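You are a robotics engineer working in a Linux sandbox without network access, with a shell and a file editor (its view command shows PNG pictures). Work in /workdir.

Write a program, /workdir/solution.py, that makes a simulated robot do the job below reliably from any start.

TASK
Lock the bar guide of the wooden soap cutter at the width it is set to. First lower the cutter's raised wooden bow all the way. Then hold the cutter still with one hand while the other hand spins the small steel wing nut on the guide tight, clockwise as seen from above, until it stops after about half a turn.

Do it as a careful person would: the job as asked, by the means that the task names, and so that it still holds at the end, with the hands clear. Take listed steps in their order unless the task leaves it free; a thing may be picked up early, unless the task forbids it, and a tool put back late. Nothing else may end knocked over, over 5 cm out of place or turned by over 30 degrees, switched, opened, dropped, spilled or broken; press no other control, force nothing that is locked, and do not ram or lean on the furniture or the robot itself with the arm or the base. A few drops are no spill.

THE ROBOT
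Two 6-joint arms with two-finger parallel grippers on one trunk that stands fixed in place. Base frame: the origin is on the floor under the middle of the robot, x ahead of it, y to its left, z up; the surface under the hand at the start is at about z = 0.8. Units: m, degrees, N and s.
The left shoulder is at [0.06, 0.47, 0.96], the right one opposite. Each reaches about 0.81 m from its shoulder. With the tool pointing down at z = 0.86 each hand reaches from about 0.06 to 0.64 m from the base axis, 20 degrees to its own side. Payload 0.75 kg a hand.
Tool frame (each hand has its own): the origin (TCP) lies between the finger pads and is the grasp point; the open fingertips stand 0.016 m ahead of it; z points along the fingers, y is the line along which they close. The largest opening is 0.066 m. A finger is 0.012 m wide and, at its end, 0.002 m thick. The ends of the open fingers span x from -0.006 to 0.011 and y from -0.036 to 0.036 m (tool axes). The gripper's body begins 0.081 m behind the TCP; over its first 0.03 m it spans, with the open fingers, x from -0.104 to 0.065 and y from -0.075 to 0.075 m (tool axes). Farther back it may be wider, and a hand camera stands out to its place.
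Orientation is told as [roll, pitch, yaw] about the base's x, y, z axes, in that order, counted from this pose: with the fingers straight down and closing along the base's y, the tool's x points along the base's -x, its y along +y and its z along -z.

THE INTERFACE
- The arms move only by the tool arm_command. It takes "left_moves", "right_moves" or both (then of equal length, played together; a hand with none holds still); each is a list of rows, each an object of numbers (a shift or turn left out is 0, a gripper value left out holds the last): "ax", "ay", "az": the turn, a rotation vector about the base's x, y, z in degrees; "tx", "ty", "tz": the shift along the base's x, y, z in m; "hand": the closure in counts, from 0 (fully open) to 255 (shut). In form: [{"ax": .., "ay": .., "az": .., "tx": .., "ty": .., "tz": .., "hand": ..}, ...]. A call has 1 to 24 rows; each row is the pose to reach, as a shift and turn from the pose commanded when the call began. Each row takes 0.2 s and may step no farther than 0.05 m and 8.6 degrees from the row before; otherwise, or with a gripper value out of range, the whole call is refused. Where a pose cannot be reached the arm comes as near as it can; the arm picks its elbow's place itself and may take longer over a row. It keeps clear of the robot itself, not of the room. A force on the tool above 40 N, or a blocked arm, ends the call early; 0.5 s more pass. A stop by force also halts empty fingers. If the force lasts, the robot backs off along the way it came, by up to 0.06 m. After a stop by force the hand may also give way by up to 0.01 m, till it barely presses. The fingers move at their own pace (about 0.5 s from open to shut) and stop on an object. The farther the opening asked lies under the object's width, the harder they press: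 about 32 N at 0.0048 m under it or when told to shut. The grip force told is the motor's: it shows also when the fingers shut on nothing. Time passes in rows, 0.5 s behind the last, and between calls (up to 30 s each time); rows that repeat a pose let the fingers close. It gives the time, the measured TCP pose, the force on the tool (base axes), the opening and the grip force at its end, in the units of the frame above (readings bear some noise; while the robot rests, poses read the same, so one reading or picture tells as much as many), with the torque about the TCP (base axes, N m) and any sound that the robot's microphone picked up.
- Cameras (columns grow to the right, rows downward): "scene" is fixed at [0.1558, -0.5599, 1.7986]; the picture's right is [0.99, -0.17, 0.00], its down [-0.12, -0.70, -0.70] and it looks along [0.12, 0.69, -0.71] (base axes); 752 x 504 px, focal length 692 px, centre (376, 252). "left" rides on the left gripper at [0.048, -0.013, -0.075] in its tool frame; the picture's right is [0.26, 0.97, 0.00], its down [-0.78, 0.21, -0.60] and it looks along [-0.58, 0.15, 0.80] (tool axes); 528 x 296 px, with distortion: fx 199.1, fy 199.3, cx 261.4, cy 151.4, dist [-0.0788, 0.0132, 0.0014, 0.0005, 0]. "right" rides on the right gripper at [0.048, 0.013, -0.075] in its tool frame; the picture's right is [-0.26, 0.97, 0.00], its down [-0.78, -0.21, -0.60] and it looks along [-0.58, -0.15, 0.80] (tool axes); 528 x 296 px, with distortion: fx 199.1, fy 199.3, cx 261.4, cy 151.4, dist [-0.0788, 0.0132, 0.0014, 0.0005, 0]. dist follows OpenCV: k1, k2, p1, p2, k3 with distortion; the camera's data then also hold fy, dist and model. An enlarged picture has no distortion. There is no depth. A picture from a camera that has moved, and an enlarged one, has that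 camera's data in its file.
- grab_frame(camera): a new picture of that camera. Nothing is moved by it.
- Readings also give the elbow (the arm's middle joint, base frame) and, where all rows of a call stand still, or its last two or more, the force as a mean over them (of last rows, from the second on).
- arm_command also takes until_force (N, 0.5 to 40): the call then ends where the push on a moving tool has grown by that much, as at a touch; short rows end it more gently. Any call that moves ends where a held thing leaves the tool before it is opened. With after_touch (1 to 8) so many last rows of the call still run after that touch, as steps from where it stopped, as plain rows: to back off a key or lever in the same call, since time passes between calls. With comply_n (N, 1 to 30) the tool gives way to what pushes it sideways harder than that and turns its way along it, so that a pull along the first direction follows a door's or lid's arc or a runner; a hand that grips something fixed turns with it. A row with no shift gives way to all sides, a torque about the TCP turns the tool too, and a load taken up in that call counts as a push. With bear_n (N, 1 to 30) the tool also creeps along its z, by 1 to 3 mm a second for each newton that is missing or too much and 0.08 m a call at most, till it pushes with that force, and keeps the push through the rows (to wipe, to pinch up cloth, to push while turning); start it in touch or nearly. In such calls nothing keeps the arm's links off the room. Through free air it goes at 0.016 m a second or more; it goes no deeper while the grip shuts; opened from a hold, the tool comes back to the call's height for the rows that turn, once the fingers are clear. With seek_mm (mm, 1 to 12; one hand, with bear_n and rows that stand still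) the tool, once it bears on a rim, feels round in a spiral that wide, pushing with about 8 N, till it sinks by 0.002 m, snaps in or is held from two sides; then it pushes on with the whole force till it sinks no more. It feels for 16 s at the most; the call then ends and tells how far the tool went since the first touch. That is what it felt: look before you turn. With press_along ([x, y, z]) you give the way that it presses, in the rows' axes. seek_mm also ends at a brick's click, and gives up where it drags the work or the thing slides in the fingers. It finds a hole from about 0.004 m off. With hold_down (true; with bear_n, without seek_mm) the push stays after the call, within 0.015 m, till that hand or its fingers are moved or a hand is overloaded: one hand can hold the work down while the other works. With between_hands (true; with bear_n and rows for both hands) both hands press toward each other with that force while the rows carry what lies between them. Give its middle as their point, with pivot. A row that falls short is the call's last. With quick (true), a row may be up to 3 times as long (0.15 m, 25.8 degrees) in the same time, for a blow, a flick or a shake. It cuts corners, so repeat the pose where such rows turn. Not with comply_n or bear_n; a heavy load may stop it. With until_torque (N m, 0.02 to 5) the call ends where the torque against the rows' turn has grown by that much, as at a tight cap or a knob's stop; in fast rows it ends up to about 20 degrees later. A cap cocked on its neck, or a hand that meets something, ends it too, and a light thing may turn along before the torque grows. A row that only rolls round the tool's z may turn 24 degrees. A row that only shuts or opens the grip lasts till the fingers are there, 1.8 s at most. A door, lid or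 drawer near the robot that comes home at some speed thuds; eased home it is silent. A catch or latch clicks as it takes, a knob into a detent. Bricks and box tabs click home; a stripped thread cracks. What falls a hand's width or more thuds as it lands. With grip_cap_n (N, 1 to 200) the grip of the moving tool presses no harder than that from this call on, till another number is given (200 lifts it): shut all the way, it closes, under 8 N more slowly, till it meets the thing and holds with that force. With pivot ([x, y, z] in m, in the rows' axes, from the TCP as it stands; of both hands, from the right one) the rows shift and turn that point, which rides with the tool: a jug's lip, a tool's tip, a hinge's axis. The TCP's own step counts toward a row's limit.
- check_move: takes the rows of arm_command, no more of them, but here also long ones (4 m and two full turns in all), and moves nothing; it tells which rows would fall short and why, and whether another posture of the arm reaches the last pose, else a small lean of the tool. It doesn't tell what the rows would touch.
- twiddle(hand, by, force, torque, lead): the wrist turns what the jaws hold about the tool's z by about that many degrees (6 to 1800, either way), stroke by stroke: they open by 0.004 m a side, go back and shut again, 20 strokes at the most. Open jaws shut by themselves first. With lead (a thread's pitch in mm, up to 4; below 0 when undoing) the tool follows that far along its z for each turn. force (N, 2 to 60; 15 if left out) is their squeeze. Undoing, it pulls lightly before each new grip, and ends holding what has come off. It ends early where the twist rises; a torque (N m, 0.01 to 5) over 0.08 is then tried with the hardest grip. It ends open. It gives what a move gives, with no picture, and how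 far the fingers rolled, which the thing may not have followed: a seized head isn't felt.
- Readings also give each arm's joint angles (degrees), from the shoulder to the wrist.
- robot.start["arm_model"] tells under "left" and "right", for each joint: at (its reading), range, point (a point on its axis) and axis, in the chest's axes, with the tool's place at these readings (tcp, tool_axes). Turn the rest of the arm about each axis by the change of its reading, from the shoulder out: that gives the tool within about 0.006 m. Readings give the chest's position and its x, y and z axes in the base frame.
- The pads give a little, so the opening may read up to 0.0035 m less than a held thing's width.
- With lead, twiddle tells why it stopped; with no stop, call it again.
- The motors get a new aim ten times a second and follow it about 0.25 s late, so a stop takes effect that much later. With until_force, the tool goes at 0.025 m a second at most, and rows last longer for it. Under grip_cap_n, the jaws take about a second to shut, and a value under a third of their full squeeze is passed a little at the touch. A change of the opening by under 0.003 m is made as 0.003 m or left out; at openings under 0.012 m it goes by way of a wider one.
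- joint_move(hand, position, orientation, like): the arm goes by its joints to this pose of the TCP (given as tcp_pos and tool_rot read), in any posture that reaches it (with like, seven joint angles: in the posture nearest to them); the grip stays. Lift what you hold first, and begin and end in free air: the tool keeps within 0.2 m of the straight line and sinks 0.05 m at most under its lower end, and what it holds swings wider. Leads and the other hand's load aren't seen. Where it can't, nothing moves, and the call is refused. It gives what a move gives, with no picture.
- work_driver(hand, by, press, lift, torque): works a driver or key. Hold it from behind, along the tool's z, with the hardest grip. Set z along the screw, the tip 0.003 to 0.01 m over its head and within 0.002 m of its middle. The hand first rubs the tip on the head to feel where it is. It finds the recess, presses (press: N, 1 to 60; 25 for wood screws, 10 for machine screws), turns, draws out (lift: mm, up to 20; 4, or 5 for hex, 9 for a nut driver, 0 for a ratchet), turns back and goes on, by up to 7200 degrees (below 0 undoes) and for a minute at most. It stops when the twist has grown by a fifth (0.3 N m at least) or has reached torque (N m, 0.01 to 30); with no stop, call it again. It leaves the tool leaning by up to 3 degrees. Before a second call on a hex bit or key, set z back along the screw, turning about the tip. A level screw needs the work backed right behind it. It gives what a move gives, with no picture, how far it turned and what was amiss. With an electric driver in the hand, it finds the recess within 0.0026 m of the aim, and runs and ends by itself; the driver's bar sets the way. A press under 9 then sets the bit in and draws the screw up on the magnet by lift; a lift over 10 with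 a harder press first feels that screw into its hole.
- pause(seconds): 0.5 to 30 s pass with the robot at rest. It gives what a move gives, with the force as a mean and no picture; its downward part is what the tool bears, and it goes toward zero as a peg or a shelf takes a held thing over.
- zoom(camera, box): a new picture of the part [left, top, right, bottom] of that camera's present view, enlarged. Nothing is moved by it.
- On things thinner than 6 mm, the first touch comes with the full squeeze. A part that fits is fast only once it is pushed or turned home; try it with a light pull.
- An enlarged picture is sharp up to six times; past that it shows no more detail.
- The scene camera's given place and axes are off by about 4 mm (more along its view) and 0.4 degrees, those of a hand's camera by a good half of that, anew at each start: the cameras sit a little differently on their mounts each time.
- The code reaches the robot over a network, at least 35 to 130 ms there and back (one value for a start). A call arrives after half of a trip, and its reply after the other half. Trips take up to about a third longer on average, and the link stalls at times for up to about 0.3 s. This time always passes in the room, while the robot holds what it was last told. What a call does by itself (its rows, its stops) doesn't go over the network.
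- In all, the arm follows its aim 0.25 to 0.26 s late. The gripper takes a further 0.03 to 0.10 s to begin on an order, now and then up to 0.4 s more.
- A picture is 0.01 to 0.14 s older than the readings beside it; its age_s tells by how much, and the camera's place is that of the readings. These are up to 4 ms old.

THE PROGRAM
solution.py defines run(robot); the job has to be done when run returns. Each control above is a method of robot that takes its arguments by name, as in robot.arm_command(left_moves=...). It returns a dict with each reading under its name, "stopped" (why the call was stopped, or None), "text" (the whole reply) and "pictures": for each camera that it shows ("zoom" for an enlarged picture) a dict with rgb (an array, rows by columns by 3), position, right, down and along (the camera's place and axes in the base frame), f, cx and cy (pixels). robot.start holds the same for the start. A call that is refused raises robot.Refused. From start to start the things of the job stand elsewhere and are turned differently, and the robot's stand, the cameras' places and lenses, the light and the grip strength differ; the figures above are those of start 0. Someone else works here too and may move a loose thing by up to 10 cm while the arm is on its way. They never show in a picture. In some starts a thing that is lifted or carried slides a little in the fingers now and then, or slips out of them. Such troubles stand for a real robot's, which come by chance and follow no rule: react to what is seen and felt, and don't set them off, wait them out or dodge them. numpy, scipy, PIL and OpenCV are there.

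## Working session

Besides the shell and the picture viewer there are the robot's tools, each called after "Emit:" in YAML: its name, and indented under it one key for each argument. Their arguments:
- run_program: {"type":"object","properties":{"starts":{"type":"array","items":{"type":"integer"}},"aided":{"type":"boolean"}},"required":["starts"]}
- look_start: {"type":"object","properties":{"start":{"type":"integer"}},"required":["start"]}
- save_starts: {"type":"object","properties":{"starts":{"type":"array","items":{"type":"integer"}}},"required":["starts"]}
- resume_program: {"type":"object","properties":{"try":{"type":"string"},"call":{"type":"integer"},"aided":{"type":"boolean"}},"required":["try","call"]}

Start 0 reads:
time: 0.0
left_tcp_pos: [0.3468, 0.3648, 1.1275]
left_tool_rot: [0.2, 0.5, 0.0]
left_wrist_force: [0.3, -0.3, 0.2]
left_torque: [-0.01, -0.02, 0.0]
left_grip_width: 0.0659
left_grasp_force: 0.1
left_joint angles: [20.1, -8.6, 0.0, 86.7, 0.0, 102.5, 20.1]
left_elbow: [0.0731, 0.465, 1.2658]
right_tcp_pos: [0.3004, -0.4702, 1.1584]
right_tool_rot: [-0.1, 0.3, -0.2]
right_wrist_force: [0.5, -0.6, -0.7]
right_torque: [0.01, 0.02, 0.01]
right_grip_width: 0.0659
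right_grasp_force: 0.0
right_joint angles: [0.0, -19.3, 0.0, 90.7, -0.1, 108.9, 0.2]
right_elbow: [0.0171, -0.47, 1.2628]
chest position: [0.0001, -0.0002, 0.96]
chest axes: [[1.0, 0.0, 0.0], [0.0, 1.0, 0.0], [0.0, 0.0, 1.0]]
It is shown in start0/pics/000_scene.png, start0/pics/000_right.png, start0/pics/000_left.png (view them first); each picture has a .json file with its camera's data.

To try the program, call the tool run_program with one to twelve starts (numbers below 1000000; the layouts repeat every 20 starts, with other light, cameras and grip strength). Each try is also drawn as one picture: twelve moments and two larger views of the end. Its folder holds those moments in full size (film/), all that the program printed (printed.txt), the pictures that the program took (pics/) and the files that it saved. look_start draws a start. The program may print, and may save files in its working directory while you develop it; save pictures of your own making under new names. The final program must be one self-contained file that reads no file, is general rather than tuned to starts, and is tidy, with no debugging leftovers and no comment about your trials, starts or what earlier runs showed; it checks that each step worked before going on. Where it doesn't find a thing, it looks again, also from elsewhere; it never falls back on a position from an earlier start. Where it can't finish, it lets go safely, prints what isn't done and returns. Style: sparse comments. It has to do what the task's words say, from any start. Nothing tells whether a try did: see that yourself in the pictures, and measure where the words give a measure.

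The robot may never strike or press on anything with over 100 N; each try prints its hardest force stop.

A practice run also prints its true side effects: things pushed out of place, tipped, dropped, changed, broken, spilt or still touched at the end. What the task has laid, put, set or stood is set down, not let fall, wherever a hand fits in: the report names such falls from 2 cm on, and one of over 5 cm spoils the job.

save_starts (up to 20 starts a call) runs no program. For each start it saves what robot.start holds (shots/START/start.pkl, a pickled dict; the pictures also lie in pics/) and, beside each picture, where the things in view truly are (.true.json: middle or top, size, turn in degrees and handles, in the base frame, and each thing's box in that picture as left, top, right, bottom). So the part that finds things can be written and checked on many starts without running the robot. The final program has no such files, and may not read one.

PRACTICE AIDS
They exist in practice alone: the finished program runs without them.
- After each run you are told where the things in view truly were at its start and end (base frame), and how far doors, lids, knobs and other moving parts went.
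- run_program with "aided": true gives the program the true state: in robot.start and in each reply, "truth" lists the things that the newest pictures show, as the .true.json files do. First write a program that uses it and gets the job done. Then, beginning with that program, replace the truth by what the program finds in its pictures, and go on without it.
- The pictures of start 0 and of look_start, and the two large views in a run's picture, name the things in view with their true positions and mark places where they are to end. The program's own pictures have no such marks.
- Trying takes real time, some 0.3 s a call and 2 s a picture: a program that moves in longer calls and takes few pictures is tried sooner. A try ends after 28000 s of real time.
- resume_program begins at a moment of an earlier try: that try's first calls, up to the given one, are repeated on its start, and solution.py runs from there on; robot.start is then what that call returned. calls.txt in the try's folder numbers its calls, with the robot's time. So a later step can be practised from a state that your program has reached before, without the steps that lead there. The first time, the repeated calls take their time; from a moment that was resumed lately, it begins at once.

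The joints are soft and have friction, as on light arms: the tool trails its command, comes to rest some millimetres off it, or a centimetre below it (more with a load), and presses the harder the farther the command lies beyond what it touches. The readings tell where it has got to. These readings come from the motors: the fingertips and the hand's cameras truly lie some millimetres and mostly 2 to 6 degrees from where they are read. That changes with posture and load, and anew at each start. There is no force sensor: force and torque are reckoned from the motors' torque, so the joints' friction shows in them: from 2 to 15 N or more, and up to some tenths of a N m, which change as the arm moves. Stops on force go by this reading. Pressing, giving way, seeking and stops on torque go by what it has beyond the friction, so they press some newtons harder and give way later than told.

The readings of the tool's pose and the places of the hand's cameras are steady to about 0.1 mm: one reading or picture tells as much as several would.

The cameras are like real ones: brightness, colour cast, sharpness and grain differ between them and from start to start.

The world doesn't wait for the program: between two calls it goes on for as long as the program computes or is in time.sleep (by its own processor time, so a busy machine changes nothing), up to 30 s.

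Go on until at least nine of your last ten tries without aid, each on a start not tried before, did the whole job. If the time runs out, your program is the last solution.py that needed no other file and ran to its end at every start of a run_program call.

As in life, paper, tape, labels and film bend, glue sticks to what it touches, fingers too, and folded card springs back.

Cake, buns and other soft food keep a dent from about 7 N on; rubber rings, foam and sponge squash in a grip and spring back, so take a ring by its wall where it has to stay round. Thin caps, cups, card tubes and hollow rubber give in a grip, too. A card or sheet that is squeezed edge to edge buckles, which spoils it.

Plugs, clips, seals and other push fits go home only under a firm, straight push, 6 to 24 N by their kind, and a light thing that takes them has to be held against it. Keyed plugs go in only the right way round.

```bash
cd /workdir; ls -laR . | head -50; cat start0/pics/*.json; nproc; python3 -V; pip list 2>/dev/null | head -50
```

```text
.:
total 16
drwxr-xr-x  4 agent agent 4096 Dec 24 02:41 .
drwxr-xr-x 22 root  root  4096 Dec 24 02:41 ..
drwxr-xr-x  2 agent agent 4096 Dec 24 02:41 pics
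drwxr-xr-x  3 agent agent 4096 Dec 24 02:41 start0

./pics:
total 8
drwxr-xr-x 2 agent agent 4096 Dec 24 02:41 .
drwxr-xr-x 4 agent agent 4096 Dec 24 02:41 ..

./start0:
total 12
drwxr-xr-x 3 agent agent 4096 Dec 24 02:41 .
drwxr-xr-x 4 agent agent 4096 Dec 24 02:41 ..
drwxr-xr-x 2 agent agent 4096 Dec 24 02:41 pics

./start0/pics:
total 992
drwxr-xr-x 2 agent agent   4096 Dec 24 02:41 .
drwxr-xr-x 3 agent agent   4096 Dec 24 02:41 ..
-rw-r--r-- 1 agent agent    276 Jan  1  1970 000_left.json
-rw-r--r-- 1 agent agent 230771 Jan  1  1970 000_left.png
-rw-r--r-- 1 agent agent    279 Jan  1  1970 000_right.json
-rw-r--r-- 1 agent agent 215836 Jan  1  1970 000_right.png
-rw-r--r-- 1 agent agent    199 Jan  1  1970 000_scene.json
-rw-r--r-- 1 agent agent 544642 Jan  1  1970 000_scene.png
{"position": [0.2991, 0.3523, 1.2022], "right": [-0.2568, 0.9665, 0.0035], "down": [0.7807, 0.2052, 0.5903], "along": [0.5698, 0.1542, -0.8072], "f": 199.1, "cx": 261.4, "cy": 151.4, "fy": 199.3, "dist": [-0.0788, 0.0132, 0.0014, 0.0005, 0], "model": "radial", "age_s": 0.035}{"position": [0.2533, -0.4577, 1.2337], "right": [0.2588, 0.9659, -0.0049], "down": [0.7788, -0.2057, 0.5926], "along": [0.5715, -0.1571, -0.8055], "f": 199.1, "cx": 261.4, "cy": 151.4, "fy": 199.3, "dist": [-0.0788, 0.0132, 0.0014, 0.0005, 0], "model": "radial", "age_s": 0.043}{"position": [0.1558, -0.5599, 1.7986], "right": [0.9856, -0.1689, 0.0], "down": [-0.1204, -0.7027, -0.7013], "along": [0.1184, 0.6912, -0.7129], "f": 692.4, "cx": 376.0, "cy": 252.0, "age_s": 0.016}2
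Python 3.13.15
```

View /workdir/start0/pics/000_scene.png

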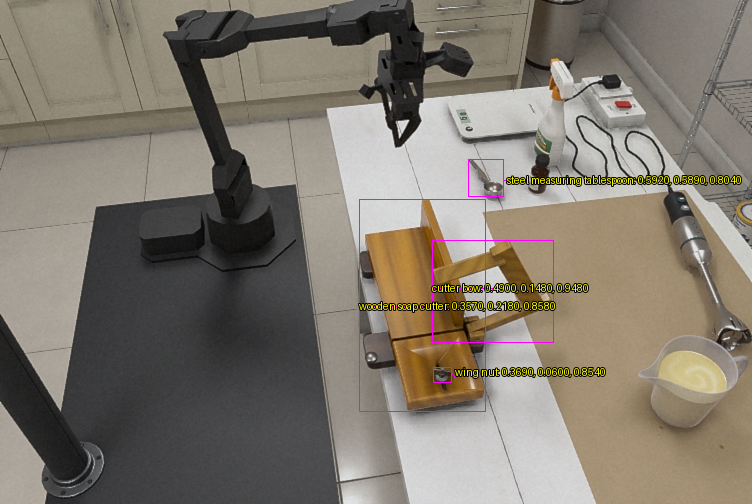

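View /workdir/start0/pics/000_right.png

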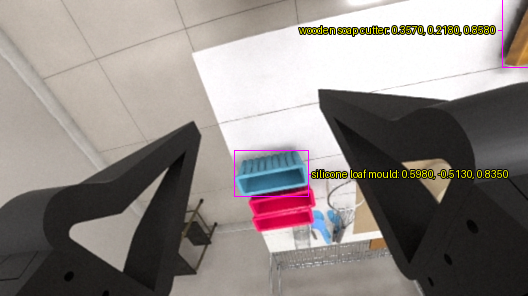

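View /workdir/start0/pics/000_left.png

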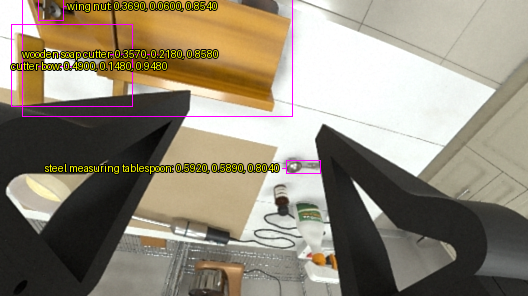

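Emit:
save_starts:
  starts: [0,1,2,3,4,5,6,7,8,9,10,11,12,13,14,15,16,17,18,19]

```text
shots/0: start.pkl, pics/000_scene.true.json, pics/000_right.true.json, pics/000_left.true.json
shots/1: start.pkl, pics/000_scene.true.json, pics/000_right.true.json, pics/000_left.true.json
shots/2: start.pkl, pics/000_scene.true.json, pics/000_right.true.json, pics/000_left.true.json
shots/3: start.pkl, pics/000_scene.true.json, pics/000_right.true.json, pics/000_left.true.json
shots/4: start.pkl, pics/000_scene.true.json, pics/000_right.true.json, pics/000_left.true.json
shots/5: start.pkl, pics/000_scene.true.json, pics/000_right.true.json, pics/000_left.true.json
shots/6: start.pkl, pics/000_scene.true.json, pics/000_right.true.json, pics/000_left.true.json
shots/7: start.pkl, pics/000_scene.true.json, pics/000_right.true.json, pics/000_left.true.json
shots/8: start.pkl, pics/000_scene.true.json, pics/000_right.true.json, pics/000_left.true.json
shots/9: start.pkl, pics/000_scene.true.json, pics/000_right.true.json, pics/000_left.true.json
shots/10: start.pkl, pics/000_scene.true.json, pics/000_right.true.json, pics/000_left.true.json
shots/11: start.pkl, pics/000_scene.true.json, pics/000_right.true.json, pics/000_left.true.json
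shots/12: start.pkl, pics/000_scene.true.json, pics/000_right.true.json, pics/000_left.true.json
shots/13: start.pkl, pics/000_scene.true.json, pics/000_right.true.json, pics/000_left.true.json
shots/14: start.pkl, pics/000_scene.true.json, pics/000_right.true.json, pics/000_left.true.json
shots/15: start.pkl, pics/000_scene.true.json, pics/000_right.true.json, pics/000_left.true.json
shots/16: start.pkl, pics/000_scene.true.json, pics/000_right.true.json, pics/000_left.true.json
shots/17: start.pkl, pics/000_scene.true.json, pics/000_right.true.json, pics/000_left.true.json
shots/18: start.pkl, pics/000_scene.true.json, pics/000_right.true.json, pics/000_left.true.json
shots/19: start.pkl, pics/000_scene.true.json, pics/000_right.true.json, pics/000_left.true.json
```

```bash
cd /workdir; ls -R shots | head -30; cat shots/0/pics/*.true.json; python3 -c "
import pickle
d=pickle.load(open('shots/0/start.pkl','rb'))
for k,v in d.items():
    if k=='pictures':
        for c,p in v.items(): print(c,{a:(b.shape if a=='rgb' else b) for a,b in p.items()})
    else: print(k,repr(v))
"; python3 -c "import cv2,scipy,numpy;print(cv2.__version__,scipy.__version__,numpy.__version__)"; python3 -c "import matplotlib"; free -g
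```

```text
shots:
0
1
10
11
12
13
14
15
16
17
18
19
2
3
4
5
6
7
8
9

shots/0:
pics
start.pkl

shots/0/pics:
000_left.json
000_left.png
000_left.true.json
{"time_s": 0.0, "things": [{"name": "cutter bow", "centre": [0.49, 0.148, 0.948], "handles": [[0.483, 0.141, 1.02]], "moves": "turns", "axis": [-0.02, 1.0, 0.0], "pivot": [0.448, 0.15, 0.84], "now": 68.0, "shut_open": [0.0, 68.0], "box": [11, 24, 132, 106]}, {"name": "wooden soap cutter", "centre": [0.357, 0.218, 0.858], "size": [0.393, 0.211, 0.116], "yaw": -89.0, "tilt": 0, "foot_top_z": [0.8, 0.916], "box": [22, -13, 292, 116]}, {"name": "wing nut", "centre": [0.369, 0.06, 0.854], "handles": [[0.369, 0.06, 0.86]], "moves": "turns", "axis": [0.0, 0.0, 1.0], "pivot": [0.369, 0.06, 0.846], "now": 180.0, "shut_open": [0.0, 360.0], "box": [38, -3, 63, 20]}, {"name": "silicone loaf mould", "centre": [0.598, -0.513, 0.835], "size": [0.18, 0.072, 0.07], "yaw": -89.0, "tilt": 0, "foot_top_z": [0.8, 0.87]}, {"name": "steel measuring tablespoon", "centre": [0.592, 0.589, 0.804], "size": [0.15, 0.042, 0.02], "yaw": -82.0, "tilt": 8, "foot_top_z": [0.783, 0.824], "box": [286, 160, 320, 173]}]}{"time_s": 0.0, "things": [{"name": "cutter bow", "centre": [0.49, 0.148, 0.948], "handles": [[0.483, 0.141, 1.02]], "moves": "turns", "axis": [-0.02, 1.0, 0.0], "pivot": [0.448, 0.15, 0.84], "now": 68.0, "shut_open": [0.0, 68.0]}, {"name": "wooden soap cutter", "centre": [0.357, 0.218, 0.858], "size": [0.393, 0.211, 0.116], "yaw": -89.0, "tilt": 0, "foot_top_z": [0.8, 0.916], "box": [502, -2, 536, 67]}, {"name": "wing nut", "centre": [0.369, 0.06, 0.854], "handles": [[0.369, 0.06, 0.86]], "moves": "turns", "axis": [0.0, 0.0, 1.0], "pivot": [0.369, 0.06, 0.846], "now": 180.0, "shut_open": [0.0, 360.0]}, {"name": "silicone loaf mould", "centre":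 [0.598, -0.513, 0.835], "size": [0.18, 0.072, 0.07], "yaw": -89.0, "tilt": 0, "foot_top_z": [0.8, 0.87], "box": [234, 150, 308, 196]}, {"name": "steel measuring tablespoon", "centre": [0.592, 0.589, 0.804], "size": [0.15, 0.042, 0.02], "yaw": -82.0, "tilt": 8, "foot_top_z": [0.783, 0.824]}]}{"time_s": 0.0, "things": [{"name": "cutter bow", "centre": [0.49, 0.148, 0.948], "handles": [[0.483, 0.141, 1.02]], "moves": "turns", "axis": [-0.02, 1.0, 0.0], "pivot": [0.448, 0.15, 0.84], "now": 68.0, "shut_open": [0.0, 68.0], "box": [432, 240, 553, 342]}, {"name": "wooden soap cutter", "centre": [0.357, 0.218, 0.858], "size": [0.393, 0.211, 0.116], "yaw": -89.0, "tilt": 0, "foot_top_z": [0.8, 0.916], "box": [359, 199, 485, 411]}, {"name": "wing nut", "centre": [0.369, 0.06, 0.854], "handles": [[0.369, 0.06, 0.86]], "moves": "turns", "axis": [0.0, 0.0, 1.0], "pivot": [0.369, 0.06, 0.846], "now": 180.0, "shut_open": [0.0, 360.0], "box": [433, 367, 451, 382]}, {"name": "silicone loaf mould", "centre": [0.598, -0.513, 0.835], "size": [0.18, 0.072, 0.07], "yaw": -89.0, "tilt": 0, "foot_top_z": [0.8, 0.87]}, {"name": "steel measuring tablespoon", "centre": [0.592, 0.589, 0.804], "size": [0.15, 0.042, 0.02], "yaw": -82.0, "tilt": 8, "foot_top_z": [0.783, 0.824], "box": [468, 159, 503, 196]}]}stopped None
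text 'time: 0.0\nleft_tcp_pos: [0.3468, 0.3648, 1.1275]\nleft_tool_rot: [0.2, 0.5, 0.0]\nleft_wrist_force: [0.3, -0.3, 0.2]\nleft_torque: [-0.01, -0.02, 0.0]\nleft_grip_width: 0.0659\nleft_grasp_force: 0.1\nleft_joint angles: [20.1, -8.6, 0.0, 86.7, 0.0, 102.5, 20.1]\nleft_elbow: [0.0731, 0.465, 1.2658]\nright_tcp_pos: [0.3004, -0.4702, 1.1584]\nright_tool_rot: [-0.1, 0.3, -0.2]\nright_wrist_force: [0.5, -0.6, -0.7]\nright_torque: [0.01, 0.02, 0.01]\nright_grip_width: 0.0659\nright_grasp_force: 0.0\nright_joint angles: [0.0, -19.3, 0.0, 90.7, -0.1, 108.9, 0.2]\nright_elbow: [0.0171, -0.47, 1.2628]\nchest position: [0.0001, -0.0002, 0.96]\nchest axes: [[1.0, 0.0, 0.0], [0.0, 1.0, 0.0], [0.0, 0.0, 1.0]]'
time 0.0
left_tcp_pos [0.3468, 0.3648, 1.1275]
left_tool_rot [0.2, 0.5, 0.0]
left_wrist_force [0.3, -0.3, 0.2]
left_torque [-0.01, -0.02, 0.0]
left_grip_width 0.0659
left_grasp_force 0.1
left_joint angles [20.1, -8.6, 0.0, 86.7, 0.0, 102.5, 20.1]
left_elbow [0.0731, 0.465, 1.2658]
right_tcp_pos [0.3004, -0.4702, 1.1584]
right_tool_rot [-0.1, 0.3, -0.2]
right_wrist_force [0.5, -0.6, -0.7]
right_torque [0.01, 0.02, 0.01]
right_grip_width 0.0659
right_grasp_force 0.0
right_joint angles [0.0, -19.3, 0.0, 90.7, -0.1, 108.9, 0.2]
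right_elbow [0.0171, -0.47, 1.2628]
chest position [0.0001, -0.0002, 0.96]
chest axes [[1.0, 0.0, 0.0], [0.0, 1.0, 0.0], [0.0, 0.0, 1.0]]
scene {'position': array([ 0.1558, -0.5599,  1.7986]), 'right': array([ 0.9856, -0.1689,  0.    ]), 'down': array([-0.1204, -0.7027, -0.7013]), 'along': array([ 0.1184,  0.6912, -0.7129]), 'f': 692.4, 'cx': 376.0, 'cy': 252.0, 'age_s': 0.016, 'rgb': (504, 752, 3)}
right {'position': array([ 0.2533, -0.4577,  1.2337]), 'right': array([ 0.2588,  0.9659, -0.0049]), 'down': array([ 0.7788, -0.2057,  0.5926]), 'along': array([ 0.5715, -0.1571, -0.8055]), 'f': 199.1, 'cx': 261.4, 'cy': 151.4, 'fy': 199.3, 'dist': array([-0.0788,  0.0132,  0.0014,  0.0005,  0.    ]), 'model': 'radial', 'age_s': 0.043, 'rgb': (296, 528, 3)}
left {'position': array([0.2991, 0.3523, 1.2022]), 'right': array([-0.2568,  0.9665,  0.0035]), 'down': array([0.7807, 0.2052, 0.5903]), 'along': array([ 0.5698,  0.1542, -0.8072]), 'f': 199.1, 'cx': 261.4, 'cy': 151.4, 'fy': 199.3, 'dist': array([-0.0788,  0.0132,  0.0014,  0.0005,  0.    ]), 'model': 'radial', 'age_s': 0.035, 'rgb': (296, 528, 3)}
arm_model {'left': {'at': [20.12, -8.63, 0.0, 86.72, 0.02, 102.46, 20.08], 'range': [[-175.0, 175.0], [-104.0, 70.0], [0.0, 0.0], [2.0, 178.0], [-175.0, 175.0], [-105.0, 126.0], [-175.0, 175.0]], 'point': [[0.06, 0.47, -0.048], [0.06, 0.47, 0.0], [0.06, 0.47, 0.0], [0.073, 0.4652, 0.3055], [0.2568, 0.3979, 0.3468], [0.3486, 0.3642, 0.3675], [0.3477, 0.3646, 0.2627]], 'axis': [[0.0, 0.0, -1.0], [0.344, 0.939, 0.0], [0.0, 0.0, 0.0], [0.344, 0.939, 0.0], [-0.9187, 0.3366, -0.2064], [0.3441, 0.9389, -0.0003], [0.0091, -0.003, 1.0]], 'slides': [False, False, False, False, False, False, False], 'tcp': [0.3469, 0.3649, 0.1677], 'tool_axes': [[-1.0, 0.0, 0.0083], [0.0, 1.0, 0.003], [-0.0083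, 0.003, -1.0]]}, 'right': {'at': [0.02, -19.26, 0.0, 90.71, -0.09, 108.92, 0.17], 'range': [[-175.0, 175.0], [-104.0, 70.0], [0.0, 0.0], [2.0, 178.0], [-175.0, 175.0], [-105.0, 126.0], [-175.0, 175.0]], 'point': [[0.06, -0.47, -0.0481], [0.06, -0.47, 0.0], [0.06, -0.47, 0.0], [0.0173, -0.47, 0.3029], [0.2069, -0.4699, 0.3665], [0.3017, -0.4699, 0.3983], [0.301, -0.4701, 0.2935]], 'axis': [[0.0, 0.0, 1.0], [-0.0004, 1.0, 0.0], [0.0, 0.0, 0.0], [-0.0004, 1.0, 0.0], [0.9481, 0.0004, 0.3181], [0.0001, 1.0, -0.0015], [-0.0065, -0.0015, -1.0]], 'slides': [False, False, False, False, False, False, False], 'tcp': [0.3005, -0.4702, 0.1985], 'tool_axes': [[-1.0, 0.0039, 0.0057], [0.0039, 1.0, -0.0016], [-0.0057, -0.0015, -1.0]]}}
4.12.0 1.16.1 2.3.5
               total        used        free      shared  buff/cache   available
Mem:               3           0           3           0           0           3
Swap:              0           0           0Traceback (most recent call last):
  File "<string>", line 1, in <module>
    import matplotlib
ModuleNotFoundError: No module named 'matplotlib'
```

```bash
cd /workdir; python3 -c "
import json,pickle,numpy as np
from PIL import Image
for s in range(20):
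    t=json.load(open(f'shots/{s}/pics/000_scene.true.json'))['things']
    d=pickle.load(open(f'shots/{s}/start.pkl','rb'))
    print(s,d['left_tcp_pos'],d['right_tcp_pos'],d['chest position'],d['scene']['position'],d['scene']['along'],d['scene']['f'], d['arm_model']['left']['point'][1])
    for x in t:
        if x['name'] in('cutter bow','wooden soap cutter','wing nut'): print('   ',{k:v for k,v in x.items() if k not in('moves',)})
    print('   ',[(x['name'],x['centre']) for x in t[3:]])
for g in range(0,20,4):
    im=Image.new('RGB',(1504,1008))
    for i in range(4):
        d=pickle.load(open(f'shots/{g+i}/start.pkl','rb'))
        im.paste(Image.fromarray(d['scene']['rgb']),(752*(i%2),504*(i//2)))
    im.save(f'pics/m{g}.png')
"
```

```text
Traceback (most recent call last):
  File "<string>", line 7, in <module>
    print(s,d['left_tcp_pos'],d['right_tcp_pos'],d['chest position'],d['scene']['position'],d['scene']['along'],d['scene']['f'], d['arm_model']['left']['point'][1])
                                                                     ~^^^^^^^^^
KeyError: 'scene'
```

View /workdir/pics/m0.png

```text
The path /workdir/pics/m0.png does not exist. Please provide a valid path.
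```

View /workdir/pics/m4.png

```text
The path /workdir/pics/m4.png does not exist. Please provide a valid path.
```

```bash
cd /workdir; python3 -c "
import json,pickle,numpy as np
from PIL import Image
for s in range(20):
    t=json.load(open(f'shots/{s}/pics/000_scene.true.json'))['things']
    d=pickle.load(open(f'shots/{s}/start.pkl','rb'))
    sc=d['pictures']['scene']
    print(s,d['left_tcp_pos'],d['right_tcp_pos'],d['chest position'],sc['position'],sc['along'],sc['f'], d['arm_model']['left']['point'][1])
    for x in t:
        if x['name'] in('cutter bow','wooden soap cutter','wing nut'): print('   ',[v for k,v in x.items() if k not in('moves','name','box','shut_open','tilt')])
for g in range(0,20,4):
    im=Image.new('RGB',(1504,1008))
    for i in range(4):
        d=pickle.load(open(f'shots/{g+i}/start.pkl','rb'))
        im.paste(Image.fromarray(d['pictures']['scene']['rgb']),(752*(i%2),504*(i//2)))
    im.save(f'pics/m{g}.png')
"
```

```text
0 [0.3468, 0.3648, 1.1275] [0.3004, -0.4702, 1.1584] [0.0001, -0.0002, 0.96] [ 0.1558 -0.5599  1.7986] [ 0.1184  0.6912 -0.7129] 692.4 [0.06, 0.47, 0.0]
    [[0.49, 0.148, 0.948], [[0.483, 0.141, 1.02]], [-0.02, 1.0, 0.0], [0.448, 0.15, 0.84], 68.0]
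    [[0.357, 0.218, 0.858], [0.393, 0.211, 0.116], -89.0, [0.8, 0.916]]
    [[0.369, 0.06, 0.854], [[0.369, 0.06, 0.86]], [0.0, 0.0, 1.0], [0.369, 0.06, 0.846], 180.0]
1 [0.2658, 0.1168, 1.1493] [0.2733, -0.098, 1.1257] [-0.0001, 0.0001, 0.9598] [ 0.7889 -0.2127  1.706 ] [-0.5138  0.2268 -0.8274] 492.0 [0.06, 0.47, 0.0]
    [[0.33, 0.009, 0.948], [[0.338, 0.015, 1.02]], [-0.09, -1.0, 0.0], [0.372, 0.001, 0.84], 68.0]
    [[0.454, -0.076, 0.858], [0.393, 0.211, 0.116], 85.0, [0.8, 0.916]]
    [[0.46, 0.083, 0.854], [[0.46, 0.083, 0.86]], [0.0, 0.0, 1.0], [0.46, 0.083, 0.846], 180.0]
2 [0.2595, 0.129, 1.1269] [0.2734, -0.0974, 1.1266] [0.0, 0.0, 0.96] [ 0.8724 -0.421   1.5798] [-0.5207  0.4585 -0.7202] 539.6 [0.06, 0.47, 0.0]
    [[0.387, 0.005, 0.948], [[0.394, 0.011, 1.02]], [-0.01, -1.0, 0.0], [0.429, 0.001, 0.84], 68.0]
    [[0.517, -0.07, 0.858], [0.393, 0.211, 0.116], 89.0, [0.8, 0.916]]
    [[0.511, 0.089, 0.854], [[0.511, 0.089, 0.86]], [0.0, 0.0, 1.0], [0.511, 0.089, 0.846], 180.0]
3 [0.3489, 0.3148, 1.1274] [0.3005, -0.4699, 1.1584] [-0.0002, 0.0001, 0.9601] [-0.0062 -0.658   1.667 ] [ 0.3574  0.6715 -0.6491] 615.4 [0.06, 0.47, 0.0]
    [[0.496, 0.178, 0.948], [[0.489, 0.171, 1.02]], [0.0, 1.0, 0.0], [0.454, 0.181, 0.84], 68.0]
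    [[0.365, 0.25, 0.858], [0.393, 0.211, 0.116], -90.0, [0.8, 0.916]]
    [[0.373, 0.092, 0.854], [[0.373, 0.092, 0.86]], [0.0, 0.0, 1.0], [0.373, 0.092, 0.846], 180.0]
4 [0.2776, 0.086, 1.1256] [0.2974, -0.1924, 1.1534] [0.0, 0.0, 0.9598] [ 0.547  -0.3959  1.6677] [-0.1969  0.479  -0.8554] 692.4 [0.06, 0.47, 0.0]
    [[0.582, -0.031, 0.948], [[0.575, -0.037, 1.02]], [0.05, 1.0, 0.0], [0.54, -0.026, 0.84], 68.0]
    [[0.454, 0.048, 0.858], [0.393, 0.211, 0.116], -93.0, [0.8, 0.916]]
    [[0.455, -0.111, 0.854], [[0.455, -0.111, 0.86]], [0.0, 0.0, 1.0], [0.455, -0.111, 0.846], 180.0]
5 [0.3973, 0.4698, 1.1245] [0.2958, -0.1952, 1.1275] [0.0, 0.0001, 0.9602] [0.2988 0.7732 1.6759] [-0.0634 -0.7631 -0.6432] 692.4 [0.06, 0.47, 0.0]
    [[0.449, -0.083, 0.948], [[0.441, -0.087, 1.02]], [0.26, 0.97, 0.0], [0.41, -0.069, 0.84], 68.0]
    [[0.341, 0.021, 0.858], [0.393, 0.211, 0.116], -105.0, [0.8, 0.916]]
    [[0.309, -0.134, 0.854], [[0.309, -0.134, 0.86]], [0.0, 0.0, 1.0], [0.309, -0.134, 0.846], 180.0]
6 [0.2939, 0.3789, 1.1279] [0.3005, -0.4698, 1.1588] [0.0001, 0.0001, 0.9599] [-3.0000e-04 -7.0580e-01  1.6187e+00] [ 0.3499  0.7276 -0.59  ] 649.1 [0.06, 0.47, 0.0]
    [[0.5, 0.19, 0.948], [[0.493, 0.184, 1.02]], [0.03, 1.0, 0.0], [0.458, 0.195, 0.84], 68.0]
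    [[0.371, 0.268, 0.858], [0.393, 0.211, 0.116], -92.0, [0.8, 0.916]]
    [[0.374, 0.109, 0.854], [[0.374, 0.109, 0.86]], [0.0, 0.0, 1.0], [0.374, 0.109, 0.846], 180.0]
7 [0.3045, 0.1823, 1.1272] [0.276, -0.0896, 1.1254] [0.0, -0.0, 0.9599] [ 0.6711 -0.2278  1.6269] [-0.4537  0.3778 -0.8071] 635.5 [0.06, 0.47, 0.0]
    [[0.502, 0.064, 0.948], [[0.496, 0.057, 1.02]], [-0.08, 1.0, 0.0], [0.46, 0.065, 0.84], 68.0]
    [[0.366, 0.127, 0.858], [0.393, 0.211, 0.116], -86.0, [0.8, 0.916]]
    [[0.386, -0.03, 0.854], [[0.386, -0.03, 0.86]], [0.0, 0.0, 1.0], [0.386, -0.03, 0.846], 180.0]
8 [0.3136, 0.2773, 1.1275] [0.3005, -0.4702, 1.1579] [-0.0001, 0.0, 0.9599] [ 0.7959 -0.5117  1.5107] [-0.6841  0.4558 -0.5694] 614.0 [0.06, 0.47, 0.0]
    [[0.211, 0.067, 0.948], [[0.218, 0.073, 1.02]], [-0.05, -1.0, 0.0], [0.252, 0.061, 0.84], 68.0]
    [[0.338, -0.013, 0.858], [0.393, 0.211, 0.116], 87.0, [0.8, 0.916]]
    [[0.338, 0.146, 0.854], [[0.338, 0.146, 0.86]], [0.0, 0.0, 1.0], [0.338, 0.146, 0.846], 180.0]
9 [0.2676, 0.1116, 1.1265] [0.2699, -0.1062, 1.1265] [0.0, 0.0001, 0.9599] [1.0718 0.4698 1.6746] [-0.6474 -0.4974 -0.5774] 692.4 [0.06, 0.47, 0.0]
    [[0.27, 0.0, 0.948], [[0.277, 0.007, 1.02]], [-0.07, -1.0, 0.0], [0.311, -0.006, 0.84], 68.0]
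    [[0.395, -0.082, 0.858], [0.393, 0.211, 0.116], 86.0, [0.8, 0.916]]
    [[0.399, 0.077, 0.854], [[0.399, 0.077, 0.86]], [0.0, 0.0, 1.0], [0.399, 0.077, 0.846], 180.0]
10 [0.2636, 0.1218, 1.1273] [0.2709, -0.1044, 1.1259] [-0.0001, -0.0001, 0.9601] [0.6984 0.6585 1.4473] [-0.505  -0.7145 -0.4843] 692.4 [0.06, 0.47, 0.0]
    [[0.451, 0.01, 0.948], [[0.443, 0.006, 1.02]], [0.25, 0.97, 0.0], [0.412, 0.024, 0.84], 68.0]
    [[0.342, 0.113, 0.858], [0.393, 0.211, 0.116], -104.0, [0.8, 0.916]]
    [[0.311, -0.042, 0.854], [[0.311, -0.042, 0.86]], [0.0, 0.0, 1.0], [0.311, -0.042, 0.846], 180.0]
11 [0.315, 0.2761, 1.1686] [0.2824, -0.0684, 1.1258] [0.0, 0.0001, 0.9599] [-0.2641  0.4843  1.476 ] [ 0.6856 -0.5326 -0.4963] 692.4 [0.06, 0.47, 0.0]
    [[0.277, 0.092, 0.948], [[0.284, 0.097, 1.02]], [-0.13, -0.99, 0.0], [0.317, 0.083, 0.84], 68.0]
    [[0.397, 0.002, 0.858], [0.393, 0.211, 0.116], 82.0, [0.8, 0.916]]
    [[0.409, 0.16, 0.854], [[0.409, 0.16, 0.86]], [0.0, 0.0, 1.0], [0.409, 0.16, 0.846], 180.0]
12 [0.2945, 0.1977, 1.1271] [0.2862, -0.0501, 1.1252] [-0.0, -0.0001, 0.9599] [ 0.785  -0.2626  1.4751] [-0.6118  0.4639 -0.6407] 661.3 [0.06, 0.47, 0.0]
    [[0.513, 0.08, 0.948], [[0.506, 0.073, 1.02]], [-0.02, 1.0, 0.0], [0.471, 0.082, 0.84], 68.0]
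    [[0.38, 0.15, 0.858], [0.393, 0.211, 0.116], -89.0, [0.8, 0.916]]
    [[0.391, -0.008, 0.854], [[0.391, -0.008, 0.86]], [0.0, 0.0, 1.0], [0.391, -0.008, 0.846], 180.0]
13 [0.3144, 0.4034, 1.1702] [0.3006, -0.4704, 1.1584] [-0.0002, 0.0002, 0.9599] [ 0.939  -0.1759  1.644 ] [-0.7393  0.137  -0.6593] 560.0 [0.06, 0.47, 0.0]
    [[0.242, 0.215, 0.948], [[0.249, 0.221, 1.02]], [-0.17, -0.98, 0.0], [0.282, 0.205, 0.84], 68.0]
    [[0.358, 0.121, 0.858], [0.393, 0.211, 0.116], 80.0, [0.8, 0.916]]
    [[0.377, 0.278, 0.854], [[0.377, 0.278, 0.86]], [0.0, 0.0, 1.0], [0.377, 0.278, 0.846], 180.0]
14 [0.2884, 0.2052, 1.153] [0.3003, -0.4695, 1.1581] [-0.0, -0.0, 0.96] [-0.3333  0.4146  1.5876] [ 0.6554 -0.4241 -0.625 ] 692.4 [0.06, 0.47, 0.0]
    [[0.479, 0.117, 0.948], [[0.472, 0.111, 1.02]], [0.08, 1.0, 0.0], [0.437, 0.124, 0.84], 68.0]
    [[0.354, 0.2, 0.858], [0.393, 0.211, 0.116], -94.0, [0.8, 0.916]]
    [[0.35, 0.041, 0.854], [[0.35, 0.041, 0.86]], [0.0, 0.0, 1.0], [0.35, 0.041, 0.846], 180.0]
15 [0.2713, 0.1038, 1.1261] [0.2707, -0.1046, 1.126] [-0.0, 0.0, 0.96] [ 0.8255 -0.2634  1.6554] [-0.611   0.2175 -0.7611] 494.9 [0.06, 0.47, 0.0]
    [[0.262, -0.056, 0.948], [[0.267, -0.049, 1.02]], [0.2, -0.98, 0.0], [0.303, -0.051, 0.84], 68.0]
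    [[0.405, -0.101, 0.858], [0.393, 0.211, 0.116], 102.0, [0.8, 0.916]]
    [[0.365, 0.052, 0.854], [[0.365, 0.052, 0.86]], [0.0, 0.0, 1.0], [0.365, 0.052, 0.846], 180.0]
16 [0.2856, 0.0542, 1.1251] [0.2934, -0.1987, 1.1275] [-0.0, 0.0, 0.9599] [ 0.5004 -0.4448  1.654 ] [-0.245   0.5044 -0.828 ] 643.4 [0.06, 0.47, 0.0]
    [[0.495, -0.077, 0.948], [[0.489, -0.084, 1.02]], [-0.05, 1.0, 0.0], [0.453, -0.075, 0.84], 68.0]
    [[0.361, -0.01, 0.858], [0.393, 0.211, 0.116], -87.0, [0.8, 0.916]]
    [[0.377, -0.168, 0.854], [[0.377, -0.168, 0.86]], [0.0, 0.0, 1.0], [0.377, -0.168, 0.846], 180.0]
17 [0.2956, 0.1957, 1.1266] [0.3003, -0.4699, 1.1586] [0.0001, -0.0001, 0.9599] [ 0.7133 -0.4215  1.7263] [-0.4007  0.4671 -0.7882] 592.8 [0.06, 0.47, 0.0]
    [[0.302, 0.076, 0.948], [[0.309, 0.082, 1.02]], [-0.02, -1.0, 0.0], [0.344, 0.071, 0.84], 68.0]
    [[0.432, 0.0, 0.858], [0.393, 0.211, 0.116], 89.0, [0.8, 0.916]]
    [[0.427, 0.159, 0.854], [[0.427, 0.159, 0.86]], [0.0, 0.0, 1.0], [0.427, 0.159, 0.846], 180.0]
18 [0.2732, 0.0982, 1.1265] [0.265, -0.1173, 1.1268] [-0.0, -0.0001, 0.9601] [0.4996 0.822  1.8854] [-0.201  -0.6373 -0.7439] 692.4 [0.06, 0.47, 0.0]
    [[0.452, 0.018, 0.948], [[0.445, 0.012, 1.02]], [0.09, 1.0, 0.0], [0.411, 0.025, 0.84], 68.0]
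    [[0.329, 0.103, 0.858], [0.393, 0.211, 0.116], -95.0, [0.8, 0.916]]
    [[0.322, -0.056, 0.854], [[0.322, -0.056, 0.86]], [0.0, 0.0, 1.0], [0.322, -0.056, 0.846], 180.0]
19 [0.2855, 0.0527, 1.1259] [0.3061, -0.1785, 1.1276] [0.0001, 0.0001, 0.9602] [ 1.0156 -0.5453  1.863 ] [-0.5726  0.3933 -0.7193] 692.4 [0.06, 0.47, 0.0]
    [[0.28, -0.052, 0.948], [[0.288, -0.046, 1.02]], [-0.15, -0.99, 0.0], [0.321, -0.062, 0.84], 68.0]
    [[0.398, -0.144, 0.858], [0.393, 0.211, 0.116], 81.0, [0.8, 0.916]]
    [[0.414, 0.014, 0.854], [[0.414, 0.014, 0.86]], [0.0, 0.0, 1.0], [0.414, 0.014, 0.846], 180.0]
```

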